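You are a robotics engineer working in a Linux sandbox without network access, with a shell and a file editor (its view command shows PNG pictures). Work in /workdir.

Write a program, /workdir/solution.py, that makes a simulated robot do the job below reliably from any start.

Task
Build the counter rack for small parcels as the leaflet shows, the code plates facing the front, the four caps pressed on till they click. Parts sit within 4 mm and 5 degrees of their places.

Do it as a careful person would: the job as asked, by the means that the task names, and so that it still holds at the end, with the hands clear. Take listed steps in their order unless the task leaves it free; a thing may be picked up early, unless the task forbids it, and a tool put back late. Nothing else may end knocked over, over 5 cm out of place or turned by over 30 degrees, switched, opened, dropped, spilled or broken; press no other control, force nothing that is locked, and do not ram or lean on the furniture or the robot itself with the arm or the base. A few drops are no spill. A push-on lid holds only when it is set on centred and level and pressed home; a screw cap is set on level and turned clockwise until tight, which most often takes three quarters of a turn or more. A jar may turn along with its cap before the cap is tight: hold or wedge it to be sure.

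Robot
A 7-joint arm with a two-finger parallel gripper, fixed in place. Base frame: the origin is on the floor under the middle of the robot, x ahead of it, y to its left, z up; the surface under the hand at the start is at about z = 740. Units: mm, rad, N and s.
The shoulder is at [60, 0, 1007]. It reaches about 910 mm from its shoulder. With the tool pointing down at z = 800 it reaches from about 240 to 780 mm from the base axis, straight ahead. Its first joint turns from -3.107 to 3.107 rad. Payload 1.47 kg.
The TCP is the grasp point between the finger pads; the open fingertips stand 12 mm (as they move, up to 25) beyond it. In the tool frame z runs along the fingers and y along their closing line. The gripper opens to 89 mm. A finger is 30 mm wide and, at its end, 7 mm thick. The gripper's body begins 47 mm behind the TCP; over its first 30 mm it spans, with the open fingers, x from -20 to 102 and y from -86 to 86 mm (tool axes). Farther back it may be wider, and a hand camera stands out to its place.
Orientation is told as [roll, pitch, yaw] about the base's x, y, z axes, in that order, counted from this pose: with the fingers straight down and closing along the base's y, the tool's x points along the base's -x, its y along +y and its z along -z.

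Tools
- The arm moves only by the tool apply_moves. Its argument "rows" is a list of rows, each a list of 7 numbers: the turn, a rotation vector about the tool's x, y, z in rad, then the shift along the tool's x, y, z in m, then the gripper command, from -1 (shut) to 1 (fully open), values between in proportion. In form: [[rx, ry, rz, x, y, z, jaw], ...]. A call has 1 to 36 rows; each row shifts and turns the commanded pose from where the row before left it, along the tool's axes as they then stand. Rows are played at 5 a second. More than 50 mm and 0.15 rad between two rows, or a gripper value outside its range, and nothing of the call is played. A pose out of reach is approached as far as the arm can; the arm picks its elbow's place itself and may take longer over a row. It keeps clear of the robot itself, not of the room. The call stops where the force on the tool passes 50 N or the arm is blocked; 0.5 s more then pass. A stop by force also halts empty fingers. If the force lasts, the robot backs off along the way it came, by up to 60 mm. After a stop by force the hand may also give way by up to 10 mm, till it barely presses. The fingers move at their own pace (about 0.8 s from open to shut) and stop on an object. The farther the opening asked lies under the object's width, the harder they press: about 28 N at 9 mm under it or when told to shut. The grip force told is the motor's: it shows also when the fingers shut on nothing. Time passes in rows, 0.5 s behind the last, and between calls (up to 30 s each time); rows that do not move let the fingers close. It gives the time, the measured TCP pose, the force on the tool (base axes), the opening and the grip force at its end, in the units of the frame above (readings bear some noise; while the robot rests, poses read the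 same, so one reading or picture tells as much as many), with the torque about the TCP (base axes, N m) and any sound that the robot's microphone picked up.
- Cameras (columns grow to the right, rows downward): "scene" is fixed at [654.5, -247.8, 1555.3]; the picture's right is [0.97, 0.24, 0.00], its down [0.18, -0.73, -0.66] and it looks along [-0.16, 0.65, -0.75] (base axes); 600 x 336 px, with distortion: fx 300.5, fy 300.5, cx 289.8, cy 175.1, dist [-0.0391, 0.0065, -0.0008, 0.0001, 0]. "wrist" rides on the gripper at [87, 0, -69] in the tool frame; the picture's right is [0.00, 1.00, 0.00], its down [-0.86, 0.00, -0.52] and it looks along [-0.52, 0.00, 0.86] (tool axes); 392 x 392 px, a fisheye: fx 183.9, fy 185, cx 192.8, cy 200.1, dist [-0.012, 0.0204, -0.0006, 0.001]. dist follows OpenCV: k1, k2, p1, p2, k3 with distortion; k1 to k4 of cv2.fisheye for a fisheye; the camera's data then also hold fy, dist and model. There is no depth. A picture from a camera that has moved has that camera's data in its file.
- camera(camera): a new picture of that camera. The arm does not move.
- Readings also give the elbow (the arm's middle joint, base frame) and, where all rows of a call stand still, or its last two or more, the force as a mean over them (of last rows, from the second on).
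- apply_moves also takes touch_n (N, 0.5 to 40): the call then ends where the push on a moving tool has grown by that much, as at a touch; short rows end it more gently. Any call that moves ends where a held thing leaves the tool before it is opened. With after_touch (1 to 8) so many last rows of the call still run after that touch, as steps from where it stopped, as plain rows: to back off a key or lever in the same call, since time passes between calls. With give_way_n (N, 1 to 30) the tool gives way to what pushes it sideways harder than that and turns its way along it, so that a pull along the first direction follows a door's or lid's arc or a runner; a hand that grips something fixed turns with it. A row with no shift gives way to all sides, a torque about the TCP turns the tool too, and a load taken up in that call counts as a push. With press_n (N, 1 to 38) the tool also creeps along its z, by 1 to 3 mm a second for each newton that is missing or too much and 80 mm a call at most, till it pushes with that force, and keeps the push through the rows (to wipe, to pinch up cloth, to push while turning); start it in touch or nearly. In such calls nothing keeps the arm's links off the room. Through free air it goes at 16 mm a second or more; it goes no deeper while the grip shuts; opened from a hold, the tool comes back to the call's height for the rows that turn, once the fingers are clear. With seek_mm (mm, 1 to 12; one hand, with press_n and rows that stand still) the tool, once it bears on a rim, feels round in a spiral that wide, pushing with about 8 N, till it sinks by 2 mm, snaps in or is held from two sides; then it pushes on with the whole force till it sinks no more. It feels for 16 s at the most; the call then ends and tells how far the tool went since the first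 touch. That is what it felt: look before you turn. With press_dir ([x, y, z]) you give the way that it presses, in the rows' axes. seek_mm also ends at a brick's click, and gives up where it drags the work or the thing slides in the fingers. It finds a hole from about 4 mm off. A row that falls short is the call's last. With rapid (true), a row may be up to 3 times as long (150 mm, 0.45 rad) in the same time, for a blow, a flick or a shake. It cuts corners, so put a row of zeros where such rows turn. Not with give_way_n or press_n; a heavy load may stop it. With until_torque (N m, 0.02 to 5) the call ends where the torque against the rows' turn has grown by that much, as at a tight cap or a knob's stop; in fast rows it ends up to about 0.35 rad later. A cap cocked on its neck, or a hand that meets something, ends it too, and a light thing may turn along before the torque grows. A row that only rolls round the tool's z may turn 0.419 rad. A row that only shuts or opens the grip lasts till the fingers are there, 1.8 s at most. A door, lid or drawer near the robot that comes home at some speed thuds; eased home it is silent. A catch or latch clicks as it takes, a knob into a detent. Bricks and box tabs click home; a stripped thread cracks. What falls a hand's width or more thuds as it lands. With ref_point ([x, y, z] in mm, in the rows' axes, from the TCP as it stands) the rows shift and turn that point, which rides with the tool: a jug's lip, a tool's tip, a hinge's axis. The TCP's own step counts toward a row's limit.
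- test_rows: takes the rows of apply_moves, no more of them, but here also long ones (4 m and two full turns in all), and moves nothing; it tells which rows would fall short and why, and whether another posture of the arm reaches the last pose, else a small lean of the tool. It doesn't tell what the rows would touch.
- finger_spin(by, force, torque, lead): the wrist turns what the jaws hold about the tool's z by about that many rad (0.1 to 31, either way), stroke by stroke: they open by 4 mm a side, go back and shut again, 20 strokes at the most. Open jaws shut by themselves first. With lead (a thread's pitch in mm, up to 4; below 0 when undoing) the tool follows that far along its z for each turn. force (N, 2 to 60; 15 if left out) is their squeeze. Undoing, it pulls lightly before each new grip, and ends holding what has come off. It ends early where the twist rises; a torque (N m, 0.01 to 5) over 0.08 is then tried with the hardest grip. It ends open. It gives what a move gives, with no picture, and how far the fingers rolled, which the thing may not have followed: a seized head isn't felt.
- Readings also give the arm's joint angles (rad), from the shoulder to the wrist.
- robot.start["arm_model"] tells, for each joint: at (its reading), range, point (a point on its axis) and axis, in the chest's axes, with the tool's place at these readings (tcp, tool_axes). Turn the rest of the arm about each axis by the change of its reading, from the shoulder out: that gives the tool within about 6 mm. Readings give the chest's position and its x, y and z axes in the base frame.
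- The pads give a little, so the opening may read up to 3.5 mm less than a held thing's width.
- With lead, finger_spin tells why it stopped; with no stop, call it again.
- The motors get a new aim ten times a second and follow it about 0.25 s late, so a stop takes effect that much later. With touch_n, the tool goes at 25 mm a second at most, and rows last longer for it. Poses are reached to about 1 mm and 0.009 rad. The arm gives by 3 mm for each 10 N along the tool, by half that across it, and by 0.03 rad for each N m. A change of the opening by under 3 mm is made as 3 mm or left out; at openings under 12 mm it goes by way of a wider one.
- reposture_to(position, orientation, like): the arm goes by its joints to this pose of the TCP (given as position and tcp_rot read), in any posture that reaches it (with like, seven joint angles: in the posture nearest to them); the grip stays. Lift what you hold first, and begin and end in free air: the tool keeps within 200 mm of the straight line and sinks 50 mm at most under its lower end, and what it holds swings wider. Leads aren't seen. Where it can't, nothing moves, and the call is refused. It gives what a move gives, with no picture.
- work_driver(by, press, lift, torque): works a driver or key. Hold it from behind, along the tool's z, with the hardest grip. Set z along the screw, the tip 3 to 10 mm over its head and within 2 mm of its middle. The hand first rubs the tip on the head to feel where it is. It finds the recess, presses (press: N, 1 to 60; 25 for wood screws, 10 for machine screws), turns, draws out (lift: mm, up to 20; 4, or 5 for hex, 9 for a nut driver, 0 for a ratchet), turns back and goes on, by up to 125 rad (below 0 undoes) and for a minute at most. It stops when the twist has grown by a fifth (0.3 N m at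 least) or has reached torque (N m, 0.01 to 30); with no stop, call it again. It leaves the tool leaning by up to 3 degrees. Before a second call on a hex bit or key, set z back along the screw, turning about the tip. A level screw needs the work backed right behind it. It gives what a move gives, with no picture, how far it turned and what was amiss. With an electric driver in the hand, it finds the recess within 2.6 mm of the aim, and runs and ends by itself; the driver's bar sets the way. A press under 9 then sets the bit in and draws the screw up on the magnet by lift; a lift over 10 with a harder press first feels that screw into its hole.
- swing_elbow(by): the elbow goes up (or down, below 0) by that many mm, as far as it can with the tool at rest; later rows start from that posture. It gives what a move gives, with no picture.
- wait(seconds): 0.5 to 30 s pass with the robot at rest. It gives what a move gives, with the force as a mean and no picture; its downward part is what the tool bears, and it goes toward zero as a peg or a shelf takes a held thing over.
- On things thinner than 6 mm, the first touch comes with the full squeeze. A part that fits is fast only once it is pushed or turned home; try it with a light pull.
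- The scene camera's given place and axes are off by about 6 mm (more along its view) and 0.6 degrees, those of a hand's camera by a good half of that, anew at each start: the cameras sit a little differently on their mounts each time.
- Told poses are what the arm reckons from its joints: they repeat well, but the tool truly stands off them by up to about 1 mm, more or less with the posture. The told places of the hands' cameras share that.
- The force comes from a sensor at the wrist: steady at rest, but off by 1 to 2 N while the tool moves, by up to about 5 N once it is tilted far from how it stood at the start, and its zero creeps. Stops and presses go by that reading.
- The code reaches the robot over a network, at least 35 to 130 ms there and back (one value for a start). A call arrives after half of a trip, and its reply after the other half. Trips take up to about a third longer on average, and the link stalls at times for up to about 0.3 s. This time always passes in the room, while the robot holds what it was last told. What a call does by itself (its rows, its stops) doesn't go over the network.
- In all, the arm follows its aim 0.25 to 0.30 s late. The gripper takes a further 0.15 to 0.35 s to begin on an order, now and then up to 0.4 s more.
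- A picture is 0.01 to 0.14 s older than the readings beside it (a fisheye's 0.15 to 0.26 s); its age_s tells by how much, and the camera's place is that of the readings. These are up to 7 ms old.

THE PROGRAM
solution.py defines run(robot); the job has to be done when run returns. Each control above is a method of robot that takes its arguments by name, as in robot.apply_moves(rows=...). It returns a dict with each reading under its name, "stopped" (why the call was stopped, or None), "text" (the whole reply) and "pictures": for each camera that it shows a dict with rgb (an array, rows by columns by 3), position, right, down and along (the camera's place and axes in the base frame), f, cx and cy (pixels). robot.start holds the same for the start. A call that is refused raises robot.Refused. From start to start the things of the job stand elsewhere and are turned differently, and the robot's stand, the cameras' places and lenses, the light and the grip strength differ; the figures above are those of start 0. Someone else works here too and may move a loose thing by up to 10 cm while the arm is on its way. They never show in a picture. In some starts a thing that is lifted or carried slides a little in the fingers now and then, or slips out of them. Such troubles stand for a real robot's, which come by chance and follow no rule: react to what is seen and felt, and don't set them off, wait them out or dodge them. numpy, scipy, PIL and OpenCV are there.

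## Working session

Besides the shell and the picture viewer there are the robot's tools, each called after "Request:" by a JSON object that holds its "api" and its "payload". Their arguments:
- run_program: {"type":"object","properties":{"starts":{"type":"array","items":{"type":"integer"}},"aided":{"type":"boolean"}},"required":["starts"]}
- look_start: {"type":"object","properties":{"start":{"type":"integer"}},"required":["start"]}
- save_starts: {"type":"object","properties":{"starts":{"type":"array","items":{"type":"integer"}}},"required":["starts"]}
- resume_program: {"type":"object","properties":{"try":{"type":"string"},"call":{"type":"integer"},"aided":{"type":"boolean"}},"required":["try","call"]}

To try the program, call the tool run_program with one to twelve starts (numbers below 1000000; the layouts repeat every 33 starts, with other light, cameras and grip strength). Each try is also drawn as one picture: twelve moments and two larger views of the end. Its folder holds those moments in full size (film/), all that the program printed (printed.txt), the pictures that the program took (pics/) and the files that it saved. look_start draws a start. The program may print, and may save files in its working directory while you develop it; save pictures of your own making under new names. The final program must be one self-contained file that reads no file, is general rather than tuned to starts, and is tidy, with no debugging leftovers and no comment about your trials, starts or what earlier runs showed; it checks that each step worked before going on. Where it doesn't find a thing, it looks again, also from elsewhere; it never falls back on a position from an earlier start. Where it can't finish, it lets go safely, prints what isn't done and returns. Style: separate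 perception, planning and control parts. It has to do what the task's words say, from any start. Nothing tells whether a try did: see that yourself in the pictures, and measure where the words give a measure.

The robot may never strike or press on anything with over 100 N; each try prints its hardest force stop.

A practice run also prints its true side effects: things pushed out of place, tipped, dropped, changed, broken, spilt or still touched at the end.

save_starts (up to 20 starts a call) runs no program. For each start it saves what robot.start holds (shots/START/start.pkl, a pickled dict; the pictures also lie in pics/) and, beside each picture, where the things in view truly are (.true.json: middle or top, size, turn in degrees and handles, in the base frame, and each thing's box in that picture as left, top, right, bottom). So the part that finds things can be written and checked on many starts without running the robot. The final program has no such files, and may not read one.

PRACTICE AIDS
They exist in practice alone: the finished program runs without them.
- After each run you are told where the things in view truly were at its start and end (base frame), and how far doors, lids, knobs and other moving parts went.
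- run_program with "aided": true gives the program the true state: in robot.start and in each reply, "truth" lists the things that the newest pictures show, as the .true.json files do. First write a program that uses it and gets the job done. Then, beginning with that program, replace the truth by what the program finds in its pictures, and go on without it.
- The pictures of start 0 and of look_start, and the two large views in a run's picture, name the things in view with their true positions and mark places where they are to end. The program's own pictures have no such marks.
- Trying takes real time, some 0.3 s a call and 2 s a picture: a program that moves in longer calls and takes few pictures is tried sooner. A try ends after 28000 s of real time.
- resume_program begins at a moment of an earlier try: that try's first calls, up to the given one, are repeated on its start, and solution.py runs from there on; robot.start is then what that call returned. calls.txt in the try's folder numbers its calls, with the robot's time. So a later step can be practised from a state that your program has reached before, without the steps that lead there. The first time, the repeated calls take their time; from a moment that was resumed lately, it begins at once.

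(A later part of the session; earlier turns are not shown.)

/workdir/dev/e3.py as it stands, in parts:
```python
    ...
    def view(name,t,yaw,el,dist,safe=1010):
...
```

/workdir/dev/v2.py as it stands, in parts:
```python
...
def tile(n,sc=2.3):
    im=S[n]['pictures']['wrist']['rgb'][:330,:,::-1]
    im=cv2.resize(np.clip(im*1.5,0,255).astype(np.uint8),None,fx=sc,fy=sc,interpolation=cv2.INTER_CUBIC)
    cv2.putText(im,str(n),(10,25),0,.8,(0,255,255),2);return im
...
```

View /workdir/dev/c.png

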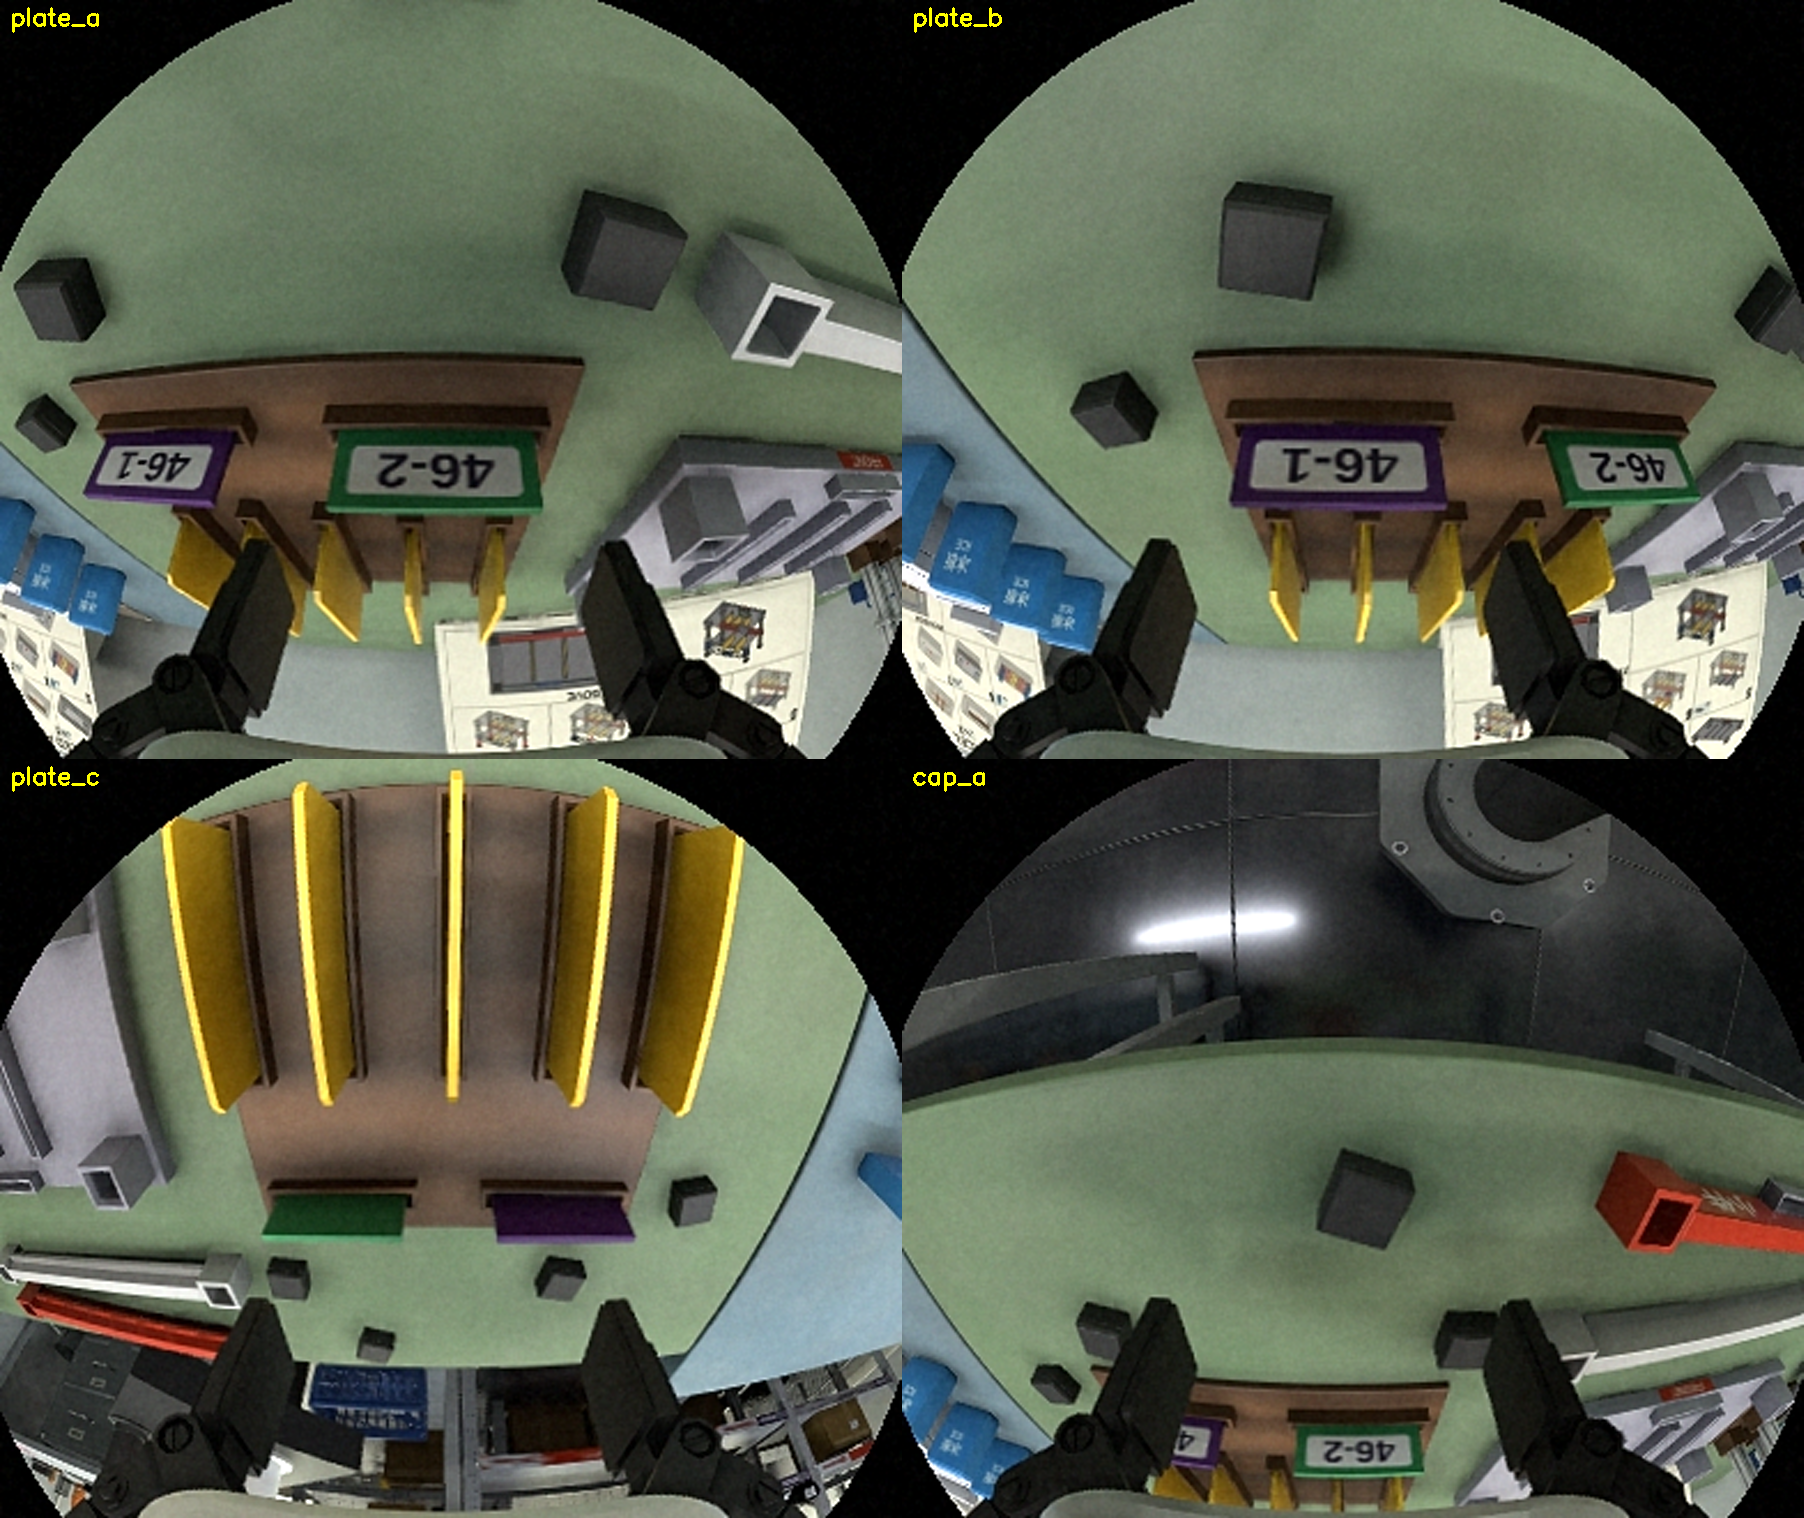

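View /workdir/dev/d.png

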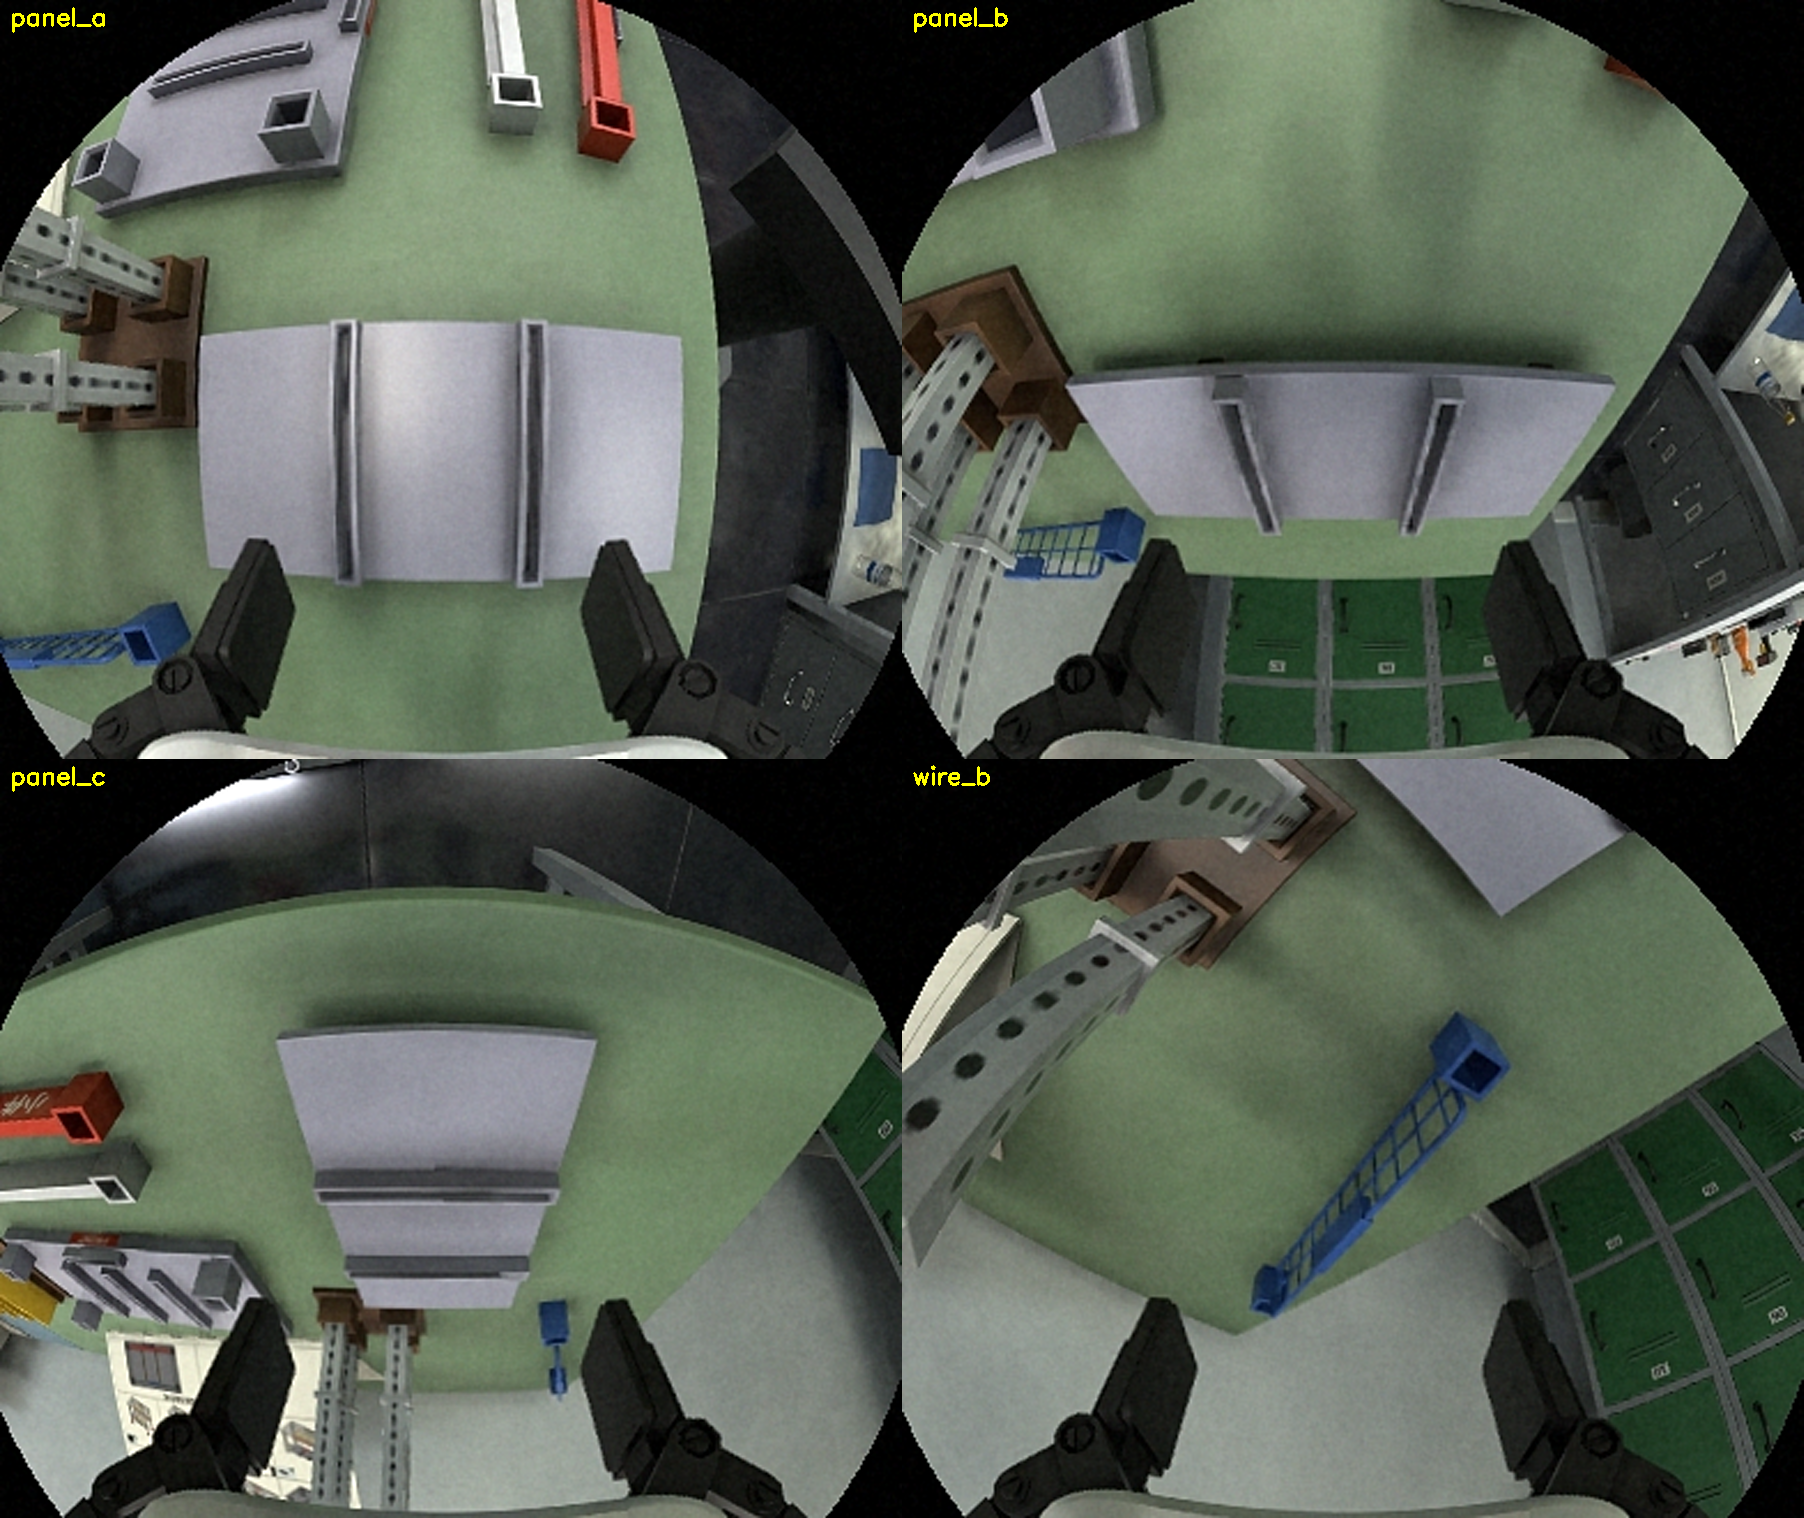

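View /workdir/dev/e.png

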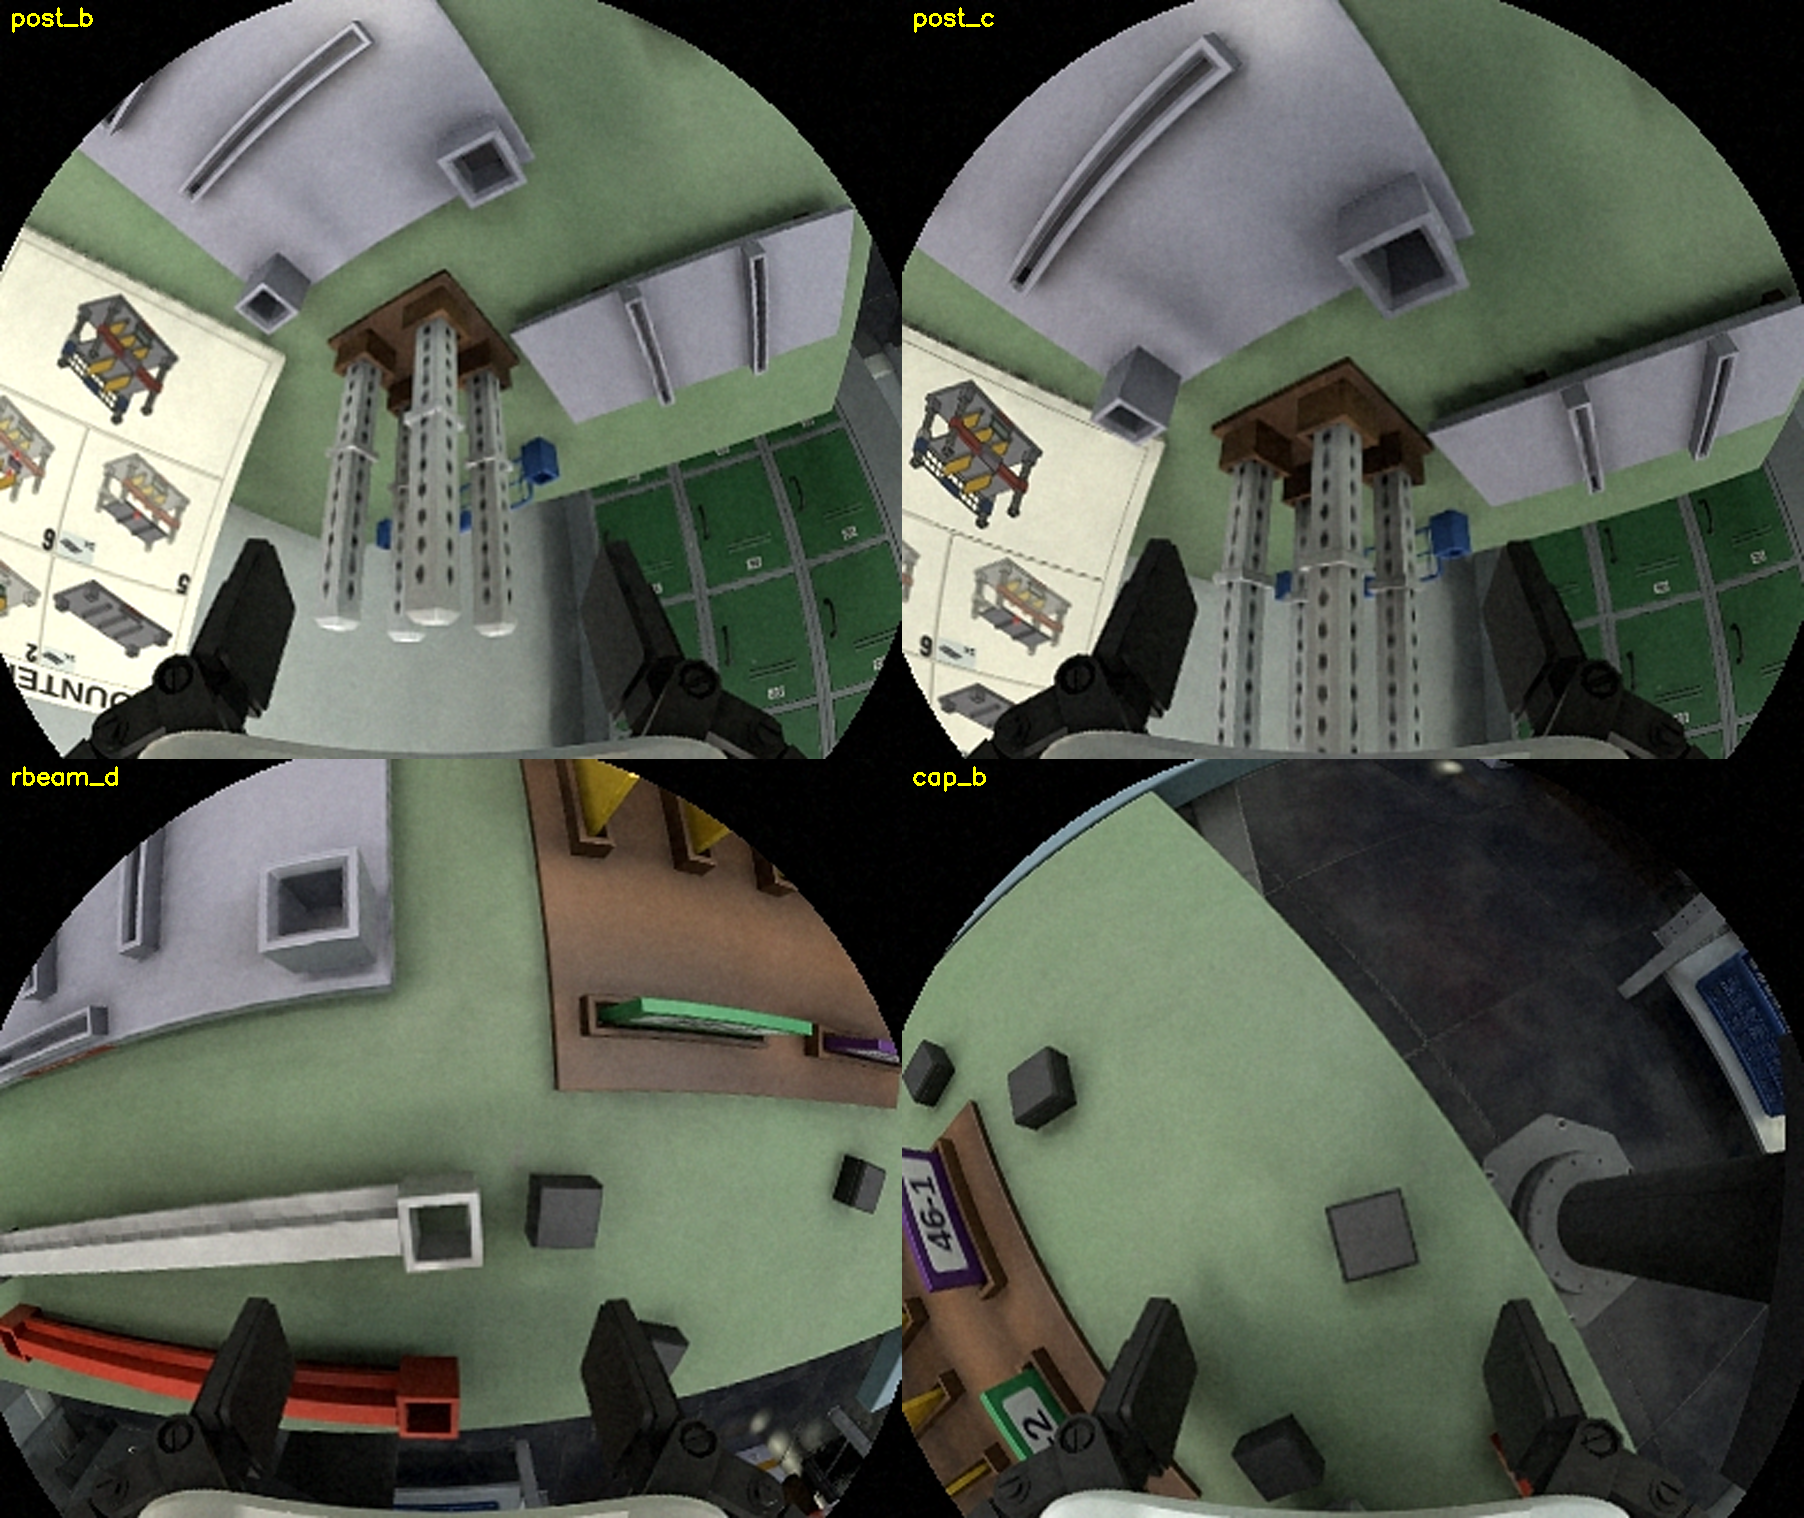

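```bash
mkdir -p /workdir/src; cd /workdir; cat > src/10_geometry.py <<'E'
"""Builds the counter rack: finds each part in the pictures, picks it up and fits it in its place.

Lengths are in mm, angles in rad, forces in N; a pose is a 4 x 4 matrix.
"""
import itertools

import cv2
import numpy as np
from scipy.spatial.transform import Rotation

# ======================================================================================
# Geometry
# ======================================================================================

TABLE_Z = 740.0
X, Y, Z = np.eye(3)
FINGERS_DOWN = np.diag([-1.0, 1.0, -1.0])


def turn(vector):
    return Rotation.from_rotvec(vector).as_matrix()


def turn_vector(rotation):
    return Rotation.from_matrix(rotation).as_rotvec()


def pose(position=(0, 0, 0), rotation=None):
    result = np.eye(4)
    result[:3, 3] = position
    if rotation is not None:
        result[:3, :3] = rotation
    return result


def flat_pose(x, y, z, yaw=0.0):
    return pose((x, y, z), turn(Z * yaw))


def inverse(a):
    return pose(-a[:3, :3].T @ a[:3, 3], a[:3, :3].T)


def apply(a, points):
    return np.asarray(points, float) @ a[:3, :3].T + a[:3, 3]


def shifted(a, shift):
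    """The pose moved by a shift in the axes of its parent frame."""
    return pose(a[:3, 3] + shift, a[:3, :3])


def nudged(a, twist):
    """The pose moved by (shift, turn) in its own axes."""
    return a @ pose(twist[:3], turn(twist[3:]))


def twist_between(a, b):
    step = inverse(a) @ b
    return np.r_[step[:3, 3], turn_vector(step[:3, :3])]


def gap(a, b):
    """Distance and angle between two poses."""
    twist = twist_between(a, b)
    return np.linalg.norm(twist[:3]), np.linalg.norm(twist[3:])


def between(a, b, share):
    return nudged(a, twist_between(a, b) * share)


def yaw_of(a):
    return np.arctan2(a[1, 0], a[0, 0])


def lean_of(a):
    return np.arccos(np.clip(a[2, 2], -1, 1))


def unit(vectors):
    return vectors / (np.linalg.norm(vectors, axis=-1, keepdims=True) + 1e-12)


class Shape:
    """A solid made of six-sided blocks, with its edges cut into short pieces."""

    FACES = np.array([(0, 1, 2), (4, 6, 5), (0, 4, 1), (2, 3, 6), (0, 2, 4), (1, 5, 3)])
    EDGES = [(a, a | bit) for a in range(8) for bit in (1, 2, 4) if not a & bit]

    def __init__(self, blocks, piece=6.0):
        self.corners = np.array([corners for corners, _ in blocks], float)
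        self.colours = np.array([colour for _, colour in blocks], float)
        a, b, c = (self.corners[:, self.FACES[:, i]] for i in range(3))
        self.normals = unit(np.cross(b - a, c - a))
        self.offsets = (self.normals * a).sum(-1)
        self.low = self.corners.min((0, 1))
        self.high = self.corners.max((0, 1))
        middles, spans = [], []
        for corners in self.corners:
            for i, j in self.EDGES:
                span = corners[j] - corners[i]
                count = int(np.ceil(np.linalg.norm(span) / piece - 1e-6))
                middles += [corners[i] + span * (k + 0.5) / count for k in range(count)]
                spans += [span / max(count, 1)] * count
        _, first = np.unique(np.round(middles, 2) + 0.0, axis=0, return_index=True)
        self.points, self.spans = np.array(middles)[first], np.array(spans)[first]
        edges = np.linalg.norm(self.spans, axis=1) > 2.9
        self.edge_points, self.edge_spans = self.points[edges], self.spans[edges]

    def cast(self, origin, directions):
        """Depth, block and face of the first hit of each ray; the depth of a miss is infinite."""
        count = len(directions)
        depth, block, face = np.full(count, np.inf), np.zeros(count, int), np.zeros(count, int)
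        with np.errstate(divide="ignore", invalid="ignore"):
            a, b = (self.low - origin) / directions, (self.high - origin) / directions
            rays = np.flatnonzero(np.maximum(a, b).min(1) >= np.minimum(a, b).max(1).clip(0))
            if len(rays) == 0:
                return depth, block, face
            slope = np.einsum("bfk,rk->fbr", self.normals, directions[rays], optimize=True)
            reach = (self.offsets - self.normals @ origin).T[..., None] / slope
        entries = np.where(slope < 0, reach, -np.inf)
        entry, leave = entries.max(0), np.where(slope >= 0, reach, np.inf).min(0)
        entry[~((entry <= leave) & (entry > 0))] = np.inf
        first, index = entry.argmin(0), np.arange(len(rays))
        depth[rays], block[rays] = entry[first, index], first
        face[rays] = entries[:, first, index].argmax(0)
        return depth, block, face

    def clearance(self, points, within=40.0):
        """Least distance of the points from the solid (below 0 inside), up to `within`."""
        near = points[((points > self.low - within) & (points < self.high + within)).all(1)]
        if len(near) == 0:
            return within
        heights = self.normals.transpose(1, 0, 2) @ near.T - self.offsets.T[..., None]
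        return min(within, heights.max(0).min())


def block(xs, ys, zs, colour, foot_inset=0.0, top_inset=0.0):
    """A box over three ranges (a single number spans both ways), its foot or top drawn in."""
    xs, ys, zs = ((-r, r) if np.isscalar(r) else sorted(r) for r in (xs, ys, zs))
    insets = (foot_inset, top_inset)
    corners = [(xs[i] + (1 - 2 * i) * insets[k], ys[j] + (1 - 2 * j) * insets[k], zs[k])
               for i, j, k in itertools.product((0, 1), repeat=3)]
    return [(corners, colour)]


def tube(x, y, inner, wall, zs, colour):
    """Four upright walls round an opening with the given half sizes."""
    (a, b), walls = inner, []
    for side in (-1, 1):
        walls += block((x - a - wall, x + a + wall), (y + side * b, y + side * (b + wall)), zs, colour)
        walls += block((x + side * a, x + side * (a + wall)), (y - b, y + b), zs, colour)
    return walls


class Body:
    """A shape at a pose: in the base frame or, while it is held, in the tool frame."""

    def __init__(self, name, shape, at=None, held=False):
        self.name, self.shape, self.pose, self.held = name, shape, at, held

    def placed(self, tool):
        return tool @ self.pose if self.held else self.pose

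    def moved_to(self, at, held=False):
        return Body(self.name, self.shape, at, held)

E
cat > src/30_camera.py <<'E'

# ======================================================================================
# Perception: cameras and the fit of shapes to the edges in their pictures
# ======================================================================================

SIDE_SHADE = 0.55
FISHEYE_RADIUS = 190.0


class View:
    """One picture, with the camera that took it and the hand as it then stood."""

    def __init__(self, picture, tool, opening, mount=None):
        self.image = picture["rgb"].astype(np.float32)
        self.focus = np.array([picture["f"], picture["fy"]])
        self.centre = np.array([picture["cx"], picture["cy"]])
        self.distortion = np.array(picture["dist"], float)
        self.fisheye = picture["model"] == "fisheye"
        axes = np.array([picture["right"], picture["down"], picture["along"]]).T
        self.told = pose(picture["position"], Rotation.from_matrix(axes).as_matrix())
        self.tool = tool
        self.mount = np.zeros(6) if mount is None else mount
        self.slack = np.zeros(6)
        self.hand = Body("hand", hand_shape(round(opening)), np.eye(4), held=True)

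    @property
    def camera(self):
        return nudged(self.told, self.mount + self.slack)

    def place(self, body):
        """The body's pose as the camera has it; what is held shares the slack of the arm."""
        if not body.held:
            return body.pose
        return self.camera @ inverse(nudged(self.told, self.mount)) @ self.tool @ body.pose

    def pixels(self, local):
        """Pixels of points given in the camera's own frame."""
        x, y, z = np.moveaxis(local, -1, 0)
        k = self.distortion
        if self.fisheye:
            radius = np.hypot(x, y) + 1e-9
            angle = np.arctan2(radius, z)
            square = np.minimum(angle, 1.3) ** 2
            scale = angle * (1 + square * (k[0] + square * (k[1] + square * (k[2] + square * k[3]))))
            u, v = x * scale / radius, y * scale / radius
        else:
            a, b = x / np.maximum(z, 1e-3), y / np.maximum(z, 1e-3)
            square = np.minimum(a * a + b * b, 3.0)
            scale = 1 + square * (k[0] + square * (k[1] + square * k[4]))
            u = a * scale + 2 * k[2] * a * b + k[3] * (square + 2 * a * a)
            v = b * scale + 2 * k[3] * a * b + k[2] * (square + 2 * b * b)
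        return np.stack([u, v], -1) * self.focus + self.centre

    def project(self, points):
        return self.pixels(apply(inverse(self.camera), points))

    def shows(self, pixels, margin=3.0):
        size = np.array(self.image.shape[1::-1])
        inside = ((pixels > margin) & (pixels < size - 1 - margin)).all(-1)
        if self.fisheye:
            inside &= np.linalg.norm(pixels - self.centre, axis=-1) < FISHEYE_RADIUS - margin
        return inside

    def sample(self, pixels, image=None):
        """The picture's values at any array of pixels."""
        image = self.image if image is None else image
        flat = pixels.reshape(-1, 2).astype(np.float32)
        count = len(flat)
        grid = np.resize(flat, (count // 1024 + 1, 1024, 2))
        values = cv2.remap(image, grid, None, cv2.INTER_LINEAR, borderMode=cv2.BORDER_REPLICATE)
        return values.reshape(-1, *image.shape[2:])[:count].reshape(*pixels.shape[:-1], *image.shape[2:])

    def render(self, bodies, points):
        """Depth, expected colour and owner (-1: table) along the lines of sight to the points."""
        eye = self.camera[:3, 3]
        directions = unit(points - eye)
        depth = (TABLE_Z - eye[2]) / np.minimum(directions[:, 2], -1e-3)
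        colour, owner = np.tile(np.array(TABLE, float), (len(points), 1)), np.full(len(points), -1)
        for index, body in enumerate(bodies):
            at = self.place(body)
            reach, blocks, faces = body.shape.cast(apply(inverse(at), eye), directions @ at[:3, :3])
            hit = reach < depth
            upward = (body.shape.normals[blocks[hit], faces[hit]] @ at[2, :3]).clip(-0.3, 1)
            shade = SIDE_SHADE + (1 - SIDE_SHADE) * upward
            colour[hit] = body.shape.colours[blocks[hit]] * shade[:, None]
            depth[hit], owner[hit] = reach[hit], index
        return depth, colour, owner


class Outline:
    """The pieces of a body's edges that a view should show, with the change of colour over each."""

    def __init__(self, view, body, scene):
        self.view, self.body = view, body
        at, eye = view.place(body), view.camera[:3, 3]
        points, spans = body.shape.edge_points, body.shape.edge_spans
        world, along = apply(at, points), spans @ at[:3, :3].T
        length = np.linalg.norm(view.project(world + along / 2) - view.project(world - along / 2), axis=1)
        keep = view.shows(view.project(world)) & (length > 0.8)
        points, spans, world, along, length = (a[keep] for a in (points, spans, world, along, length))
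        across = unit(np.cross(along, world - eye))
        distance = np.linalg.norm(world - eye, axis=1)
        bodies = [body] + [b for b in scene if b is not body] + [view.hand] * (body is not view.hand)
        sides = [world + across * (distance * angle)[:, None] for angle in (-3e-4, 3e-4, -5e-3, 5e-3)]
        depth, colour, owner = (a.reshape(4, len(points), *a.shape[1:])
                                for a in view.render(bodies, np.concatenate(sides)))
        keep = ((owner[:2] == 0) & (np.abs(depth[:2] - distance) < 1.0)).any(0)
        if body is not view.hand:
            keep &= (owner != len(bodies) - 1).all(0)
        shadow = np.where(depth[:2] > distance + 3, 0.8, 1.0)[..., None]
        near, far = colour[:2] * shadow, colour[2:] * shadow
        change = (near[1] - near[0] + far[1] - far[0]) / (near.sum(0) + far.sum(0) + 40) * 2
        contrast = np.linalg.norm(change, axis=1)
        keep &= contrast > 0.2
        self.points, self.spans = points[keep], spans[keep]
        self.across = across[keep] @ at[:3, :3]
        self.change = unit(change[keep])
        self.weight = np.minimum(contrast[keep], 0.7) / 0.7 * np.minimum(length[keep], 6) / 6

    def __len__(self):
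        return len(self.points)

    def locate(self):
        """Pixels of the pieces, with their spans and normals in the picture."""
        to_camera = inverse(self.view.camera) @ self.view.place(self.body)
        middle, ahead, aside = (self.view.pixels(apply(to_camera, self.points + step))
                                for step in (0, self.spans * 0.01, self.across * 0.1))
        span = (ahead - middle) * 100
        normal = unit(span[:, ::-1] * [1, -1])
        return middle, span, normal * np.sign(((aside - middle) * normal).sum(1))[:, None]

    def responses(self, window):
        """How well the picture matches each piece at offsets across it (in half pixels)."""
        middle, span, normal = self.locate()
        steps = np.arange(-int(2 * window) - 2, int(2 * window) + 3) / 2
        pixels = (middle[:, None, None] + normal[:, None, None] * steps[:, None, None]
                  + span[:, None, None] * np.array([-0.3, -0.1, 0.1, 0.3])[:, None])
        profile = self.view.sample(pixels).mean(2)
        level = profile.mean(1, keepdims=True) + 12
        slope = (profile[:, 2:] - profile[:, :-2]) / level
        response = (slope * self.change[:, None]).sum(-1)
        response *= (np.abs(response) / (np.linalg.norm(slope, axis=-1) + 1e-6))
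        return steps[1:-1], response * self.view.shows(pixels[:, 1:-1, 0], 0), middle, normal

    def match(self, window):
        """Finds the picture's edge next to each piece."""
        steps, response, middle, self.normal = self.responses(window)
        before, here, after = response[:, :-2], response[:, 1:-1], response[:, 2:]
        peaks = np.where((here >= before) & (here > after), here.clip(0, None), 0)
        best = (np.sqrt(peaks) * np.exp(-0.7 * (steps[1:-1] / window) ** 2)).argmax(1)
        rows = np.arange(len(self))
        a, b, c = before[rows, best], here[rows, best], after[rows, best]
        self.offset = steps[1:-1][best] + (0.25 * (c - a) / np.maximum(2 * b - a - c, 1e-6)).clip(-0.3, 0.3)
        self.strength = ((peaks[rows, best] - 0.03) / 0.1).clip(0, 1)
        self.found = middle + self.normal * self.offset[:, None]

    def linearise(self):
        """Misses in pixels, and their slopes for a twist of the body and of the camera."""
        to_camera = inverse(self.view.camera) @ self.view.place(self.body)
        local = apply(to_camera, self.points)
        here = self.view.pixels(local)
        slope = np.stack([((self.view.pixels(local + axis * 0.01) - here) * self.normal).sum(1)
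                          for axis in np.eye(3)], 1) * 100
        own = slope @ to_camera[:3, :3]
        return (((here - self.found) * self.normal).sum(1), np.c_[own, np.cross(self.points, own)],
                -np.c_[slope, np.cross(local, slope)])

    def agreement(self):
        """Weight of the pieces that lie on an edge of the picture, and of all pieces."""
        self.match(1.5)
        return (self.weight * self.strength * np.exp(-(self.offset / 0.9) ** 4)).sum(), self.weight.sum()

E
cat > dev/params.py <<'E'
P=dict(
 base_top=16.,sock_x=125.,sock_y=63.,sock_in=9.,sock_wall=3.,sock_top=44.,
 slot_x=56.,slot_y=0.,slot_a=2.7,slot_b=51.5,slot_wall=2.3,slot_top=28.,
 pock_y=-72.,pock_a=33.,pock_b=3.,pock_wall=2.3,pock_top=28.,base_a=142.,base_b=82.,
 sl_x=125.,sl_in=9.,sl_wall=3.,sl_top=26.,bar_f=-6.,bar_b=6.,bar_lo=1.,bar_top=25.,ledge_y=13.,ledge_lo=12.,ledge_top=16.,
 bp_y=-12.,bp_a=33.,bp_b=3.,bp_wall=2.3,bp_lo=0.,bp_top=16.,
 pan_a=112.,pan_b=55.,pan_top=5.,rib_x=37.,rib_a=2.7,rib_b=52.,rib_wall=2.3,rib_top=19.,
 post_a=8.,post_sh=170.,post_tip=4.,post_top=175.,col_lo=82.,col_top=85.,col_a=11.,
 cap_a=11.,cap_top=14.,
 div_a=1.5,div_b=50.,div_top=46.,pl_a=32.,pl_b=2.,pl_top=36.,
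 w_top=36.,w_in=9.,w_wall=3.,w_x=125.,wp_a=30.,wp_b=4.,wp_lo=32.,wp_top=52.,
 tr_x0=-100.,tr_x1=100.,tr_y0=-132.,tr_y1=62.,tr_top=5.,ts_a=2.7,ts_b=52.,ts_wall=2.3,ts_top=15.,tp_y=-115.,tp_x=52.,tp_a=34.,tp_b=3.,
 st_a=48.,st_b=50.,st_top=6.,ss_x=26.,ss_y=28.,ss_in=10.,ss_wall=3.,ss_top=26.,
 f_x=15.,f_t=7.,f_z=12.,
)
E
cat > dev/pshapes.py <<'E'
TABLE=(84,106,80);LILAC=(112,110,128);RED=(140,42,28);WHITE=(160,160,160);BLUE=(28,58,112);YELLOW=(175,140,25)
BROWN=(85,60,45);GREEN=(45,120,70);PURPLE=(75,35,105);DARK=(48,48,52);STEEL=(150,152,152);BLACK=(20,20,20)
from types import SimpleNamespace
def build(P):
    p=SimpleNamespace(**P);S={}
    b=block(p.base_a,p.base_b,(0,p.base_top),LILAC)
    for sx in(-1,1):
        for sy in(-1,1): b+=tube(sx*p.sock_x,sy*p.sock_y,(p.sock_in,p.sock_in),p.sock_wall,(p.base_top,p.sock_top),LILAC)
    for x in(-1,0,1): b+=tube(x*p.slot_x,p.slot_y,(p.slot_a,p.slot_b),p.slot_wall,(p.base_top,p.slot_top),LILAC)
    b+=tube(0,p.pock_y,(p.pock_a,p.pock_b),p.pock_wall,(p.base_top,p.pock_top),LILAC)
    S['rack base']=b
    def beam(c):
        e=p.sl_x-p.sl_in-p.sl_wall
        b=block(e,(p.bar_f,p.bar_b),(p.bar_lo,p.bar_top),c)+block(e,(p.bar_b,p.ledge_y),(p.ledge_lo,p.ledge_top),c)
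        for s in(-1,1): b+=tube(s*p.sl_x,0,(p.sl_in,p.sl_in),p.sl_wall,(0,p.sl_top),c)
        return b
    S['rear beam']=beam(WHITE)
    S['front beam']=beam(RED)+tube(0,p.bp_y,(p.bp_a,p.bp_b),p.bp_wall,(p.bp_lo,p.bp_top),LILAC)
    b=block(p.pan_a,p.pan_b,(0,p.pan_top),LILAC)
    for s in(-1,1): b+=tube(s*p.rib_x,0,(p.rib_a,p.rib_b),p.rib_wall,(p.pan_top,p.rib_top),LILAC)
    S['shelf panel']=b
    S['rack post']=block(p.post_a,p.post_a,(0,p.post_sh),STEEL)+block(p.post_a,p.post_a,(p.post_sh,p.post_top),STEEL,top_inset=p.post_tip)+block(p.col_a,p.col_a,(p.col_lo,p.col_top),STEEL)
    S['post cap']=block(p.cap_a,p.cap_a,(0,p.cap_top),DARK)
    S['shelf divider']=block(p.div_a,p.div_b,(0,p.div_top),YELLOW)
    S['green']=block(p.pl_a,p.pl_b,(0,p.pl_top),GREEN);S['purple']=block(p.pl_a,p.pl_b,(0,p.pl_top),PURPLE)
    b=block(p.wp_a,p.wp_b,(p.wp_lo,p.wp_top),BLUE)
    for s in(-1,1): b+=tube(s*p.w_x,0,(p.w_in,p.w_in),p.w_wall,(0,p.w_top),BLUE)
    S['wire back']=b
    b=block((p.tr_x0,p.tr_x1),(p.tr_y0,p.tr_y1),(0,p.tr_top),BROWN)
    for i in range(-2,3): b+=tube(40*i,0,(p.ts_a,p.ts_b),p.ts_wall,(p.tr_top,p.ts_top),BROWN)
    for s in(-1,1): b+=tube(s*p.tp_x,p.tp_y,(p.tp_a,p.tp_b),p.ts_wall,(p.tr_top,p.ts_top),BROWN)
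    S['tray']=b
    b=block(p.st_a,p.st_b,(0,p.st_top),BROWN)
    for sx in(-1,1):
        for sy in(-1,1): b+=tube(sx*p.ss_x,sy*p.ss_y,(p.ss_in,p.ss_in),p.ss_wall,(p.st_top,p.ss_top),BROWN)
    S['stand']=b
    return S
_h={}
def hand_shape(w):
    if w not in _h:
        b=block((-20,60),50,(-150,-47),WHITE)
        for s in(-1,1):
            b+=block(16,(s*w/2,s*(w/2+13)),(-32,13),BLACK)+block(16,(s*(w/2-5),s*(w/2+35)),(-60,-22),BLACK)
        _h[w]=Shape(b)
    return _h[w]
E
cat > dev/model.py <<'E'
import sys,pickle,json,time
for f in('src/10_geometry.py','dev/params.py','dev/pshapes.py','src/30_camera.py'):exec(open('/workdir/'+f).read())
def tool_of(r): return pose(r['position'],Rotation.from_euler('xyz',r['tcp_rot']).as_matrix()@FINGERS_DOWN)
def draw(v,bodies,which=None,sc=4,crop=None,gain=1.5):
    im=cv2.resize(np.clip(v.image[...,::-1]*gain,0,255).astype(np.uint8),None,fx=sc,fy=sc,interpolation=cv2.INTER_CUBIC)
    for b in which or bodies:
        o=Outline(v,b,bodies)
        if not len(o):continue
        m,s,n=o.locate();o.match(1.5)
        for a,d,st,of in zip(m,s,o.strength,o.offset):
            c=(0,255,0) if st>.3 and abs(of)<.6 else (255,0,255)
            cv2.line(im,tuple(int(x) for x in((a-d*.25+.5)*sc-.5)*16),tuple(int(x) for x in((a+d*.25+.5)*sc-.5)*16),c,1,cv2.LINE_AA,4)
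    if crop: im=im[crop[1]*sc:crop[3]*sc,crop[0]*sc:crop[2]*sc]
    return im
def solve(views,bodies,free,keys,P,windows,mounts=True,slack=1.):
    """free: {body:sigma6}"""
    prior={b:getattr(b,'prior',b.pose).copy() for b in free};P0=dict(P)
    groups=list({id(v.mount):v.mount for v in views}.values())
    nb=len(free);bi={b:6*i for i,b in enumerate(free)};mi={id(m):6*nb+6*i for i,m in enumerate(groups)};vi={v:6*(nb+len(groups)+i) for i,v in enumerate(views)}
    k0=6*(nb+len(groups)+len(views));n=k0+len(keys)
    for w in windows:
        B=build(P);shapes={k:Shape(b) for k,b in B.items()}
        for b in bodies:b.shape=shapes[b.name]
        # derivative of edge points wrt dims
        D={k:np.zeros((len(s.edge_points),3,len(keys))) for k,s in shapes.items()}
        from scipy.spatial import cKDTree
        for j,key in enumerate(keys):
            B2=build({**P,key:P[key]+.02})
            for k in B:
                c1=np.array([c for c,_ in B[k]]);c2=np.array([c for c,_ in B2[k]])
                if np.abs(c1-c2).max()>1e-6:
                    pts=[];dp=[]
                    for A,A2 in zip(c1,c2):
                        for a,b_ in Shape.EDGES:
                            cnt=int(np.ceil(np.linalg.norm(A[b_]-A[a])/6-1e-6));t=(np.arange(cnt)[:,None]+.5)/cnt
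                            pts.append(A[a]*(1-t)+A[b_]*t);dp.append(((A2-A)[a]*(1-t)+(A2-A)[b_]*t)/.02)
                    D[k][:,:,j]=np.concatenate(dp)[cKDTree(np.concatenate(pts)).query(shapes[k].edge_points)[1]]
        trees={k:cKDTree(s.edge_points) for k,s in shapes.items()}
        H=np.zeros((n,n));g=np.zeros(n);res=[]
        for v in views:
            for b in free:
                if np.linalg.norm(v.place(b)[:3,3]-v.camera[:3,3])>420:continue
                o=Outline(v,b,bodies)
                if len(o)<3:continue
                o.match(w);r,Jb,Jc=o.linearise()
                wt=o.weight*o.strength/(1+(r/(w*.35))**2)/.5**2
                Jd=np.einsum('nk,nkj->nj',Jb[:,:3],D[b.name][trees[b.name].query(o.points)[1]])
                J=np.c_[Jb,Jc,Jc*(not b.held),Jd];idx=np.r_[bi[b]+np.arange(6),mi[id(v.mount)]+np.arange(6),vi[v]+np.arange(6),k0+np.arange(len(keys))].astype(int)
                H[np.ix_(idx,idx)]+=J.T@(J*wt[:,None]);g[idx]+=J.T@(wt*r);res+=list(r[o.strength>.3])
        def pri(i,val,s):
            s=np.array(s,float);ix=i+np.arange(len(s));H[ix,ix]+=1/s**2;g[ix]+=val/s**2
        for b,s in free.items():pri(bi[b],twist_between(prior[b],b.pose),s)
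        for m in groups:pri(mi[id(m)],m,[3]*3+[.006]*3 if mounts else [1e-3]*6)
        for v in views:pri(vi[v],v.slack,np.array([.3]*3+[.0007]*3)*slack)
        if keys:pri(k0,np.zeros(len(keys)),[1.]*len(keys))
        d=-np.linalg.solve(H,g)
        for b in free:b.pose=nudged(b.pose,d[bi[b]:bi[b]+6])
        for m in groups:m+=d[mi[id(m)]:mi[id(m)]+6]
        for v in views:v.slack+=d[vi[v]:vi[v]+6]
        for j,k in enumerate(keys):P[k]+=d[k0+j]
        print(w,len(res),'med',np.round(np.median(np.abs(res)),3),np.round(groups[0],4))
    sd=np.sqrt(np.diag(np.linalg.inv(H)))
    print(', '.join(f'{k}={P[k]:.2f}({sd[k0+j]:.2f})' for j,k in enumerate(keys)))
    shapes={k:Shape(b) for k,b in build(P).items()}
    for b in bodies:b.shape=shapes[b.name]
def from_truth(truth,P):
    shapes={k:Shape(b) for k,b in build(P).items()};bodies=[];pl=['green','purple']
    for t in truth:
        nm=t['name']
        if nm=='code plate':nm=pl.pop(0)
        at=flat_pose(*t['centre'][:2],t['foot_top_z'][0],np.radians(t['yaw']))
        s=shapes[nm];at=at@pose([0,-(s.low[1]+s.high[1])/2,0])
        bodies.append(Body(nm,s,at))
    dv=[b.pose for b in bodies if b.name=='shelf divider'];ps=[b.pose for b in bodies if b.name=='rack post']
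    bodies.append(Body('tray',shapes['tray'],flat_pose(*np.mean(dv,0)[:2,3],740,yaw_of(dv[0]))))
    bodies.append(Body('stand',shapes['stand'],flat_pose(*np.mean(ps,0)[:2,3],740,yaw_of(ps[0]))))
    for b in bodies:b.prior=b.pose.copy()
    return bodies
E
cat > dev/fit1.py <<'E'
exec(open('/workdir/dev/model.py').read())
S=pickle.load(open('/workdir/runs/006_start0/e3.pkl','rb'))
mount=np.zeros(6)
V={k:View(r['pictures']['wrist'],tool_of(r),r['grip_width'],mount) for k,r in S.items()}
truth=json.load(open('/workdir/shots/0/pics/000_scene.true.json'))['things']
bodies=from_truth(truth,P)
for x,y,a in((488,161,-50),(473,80,-60)):
    pass
flat=[.5,.5,.05,1e-4,1e-4,.008]
t=time.time()
free={b:flat for b in bodies if b.name in('rack base','front beam','rear beam','shelf divider','green','purple')}
solve(list(V.values()),bodies,free,[],P,[5,5,4,3,3,2],slack=.3)
print(time.time()-t)
pickle.dump((mount,[b.pose for b in bodies]),open('/workdir/dev/fit1.pkl','wb'))
cv2.imwrite('/workdir/dev/a.png',np.vstack([np.hstack([draw(V[k],bodies,sc=2,crop=(0,0,392,300)) for k in ks]) for ks in(('base_a','base_g'),('fbeam_b','panel_a'))]))
E
python3 dev/fit1.py
```

```text
Traceback (most recent call last):
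  File "/workdir/dev/fit1.py", line 4, in <module>
    V={k:View(r['pictures']['wrist'],tool_of(r),r['grip_width'],mount) for k,r in S.items()}
                                     ~~~~~~~^^^
  File "<string>", line 3, in tool_of
KeyError: 'position'
```

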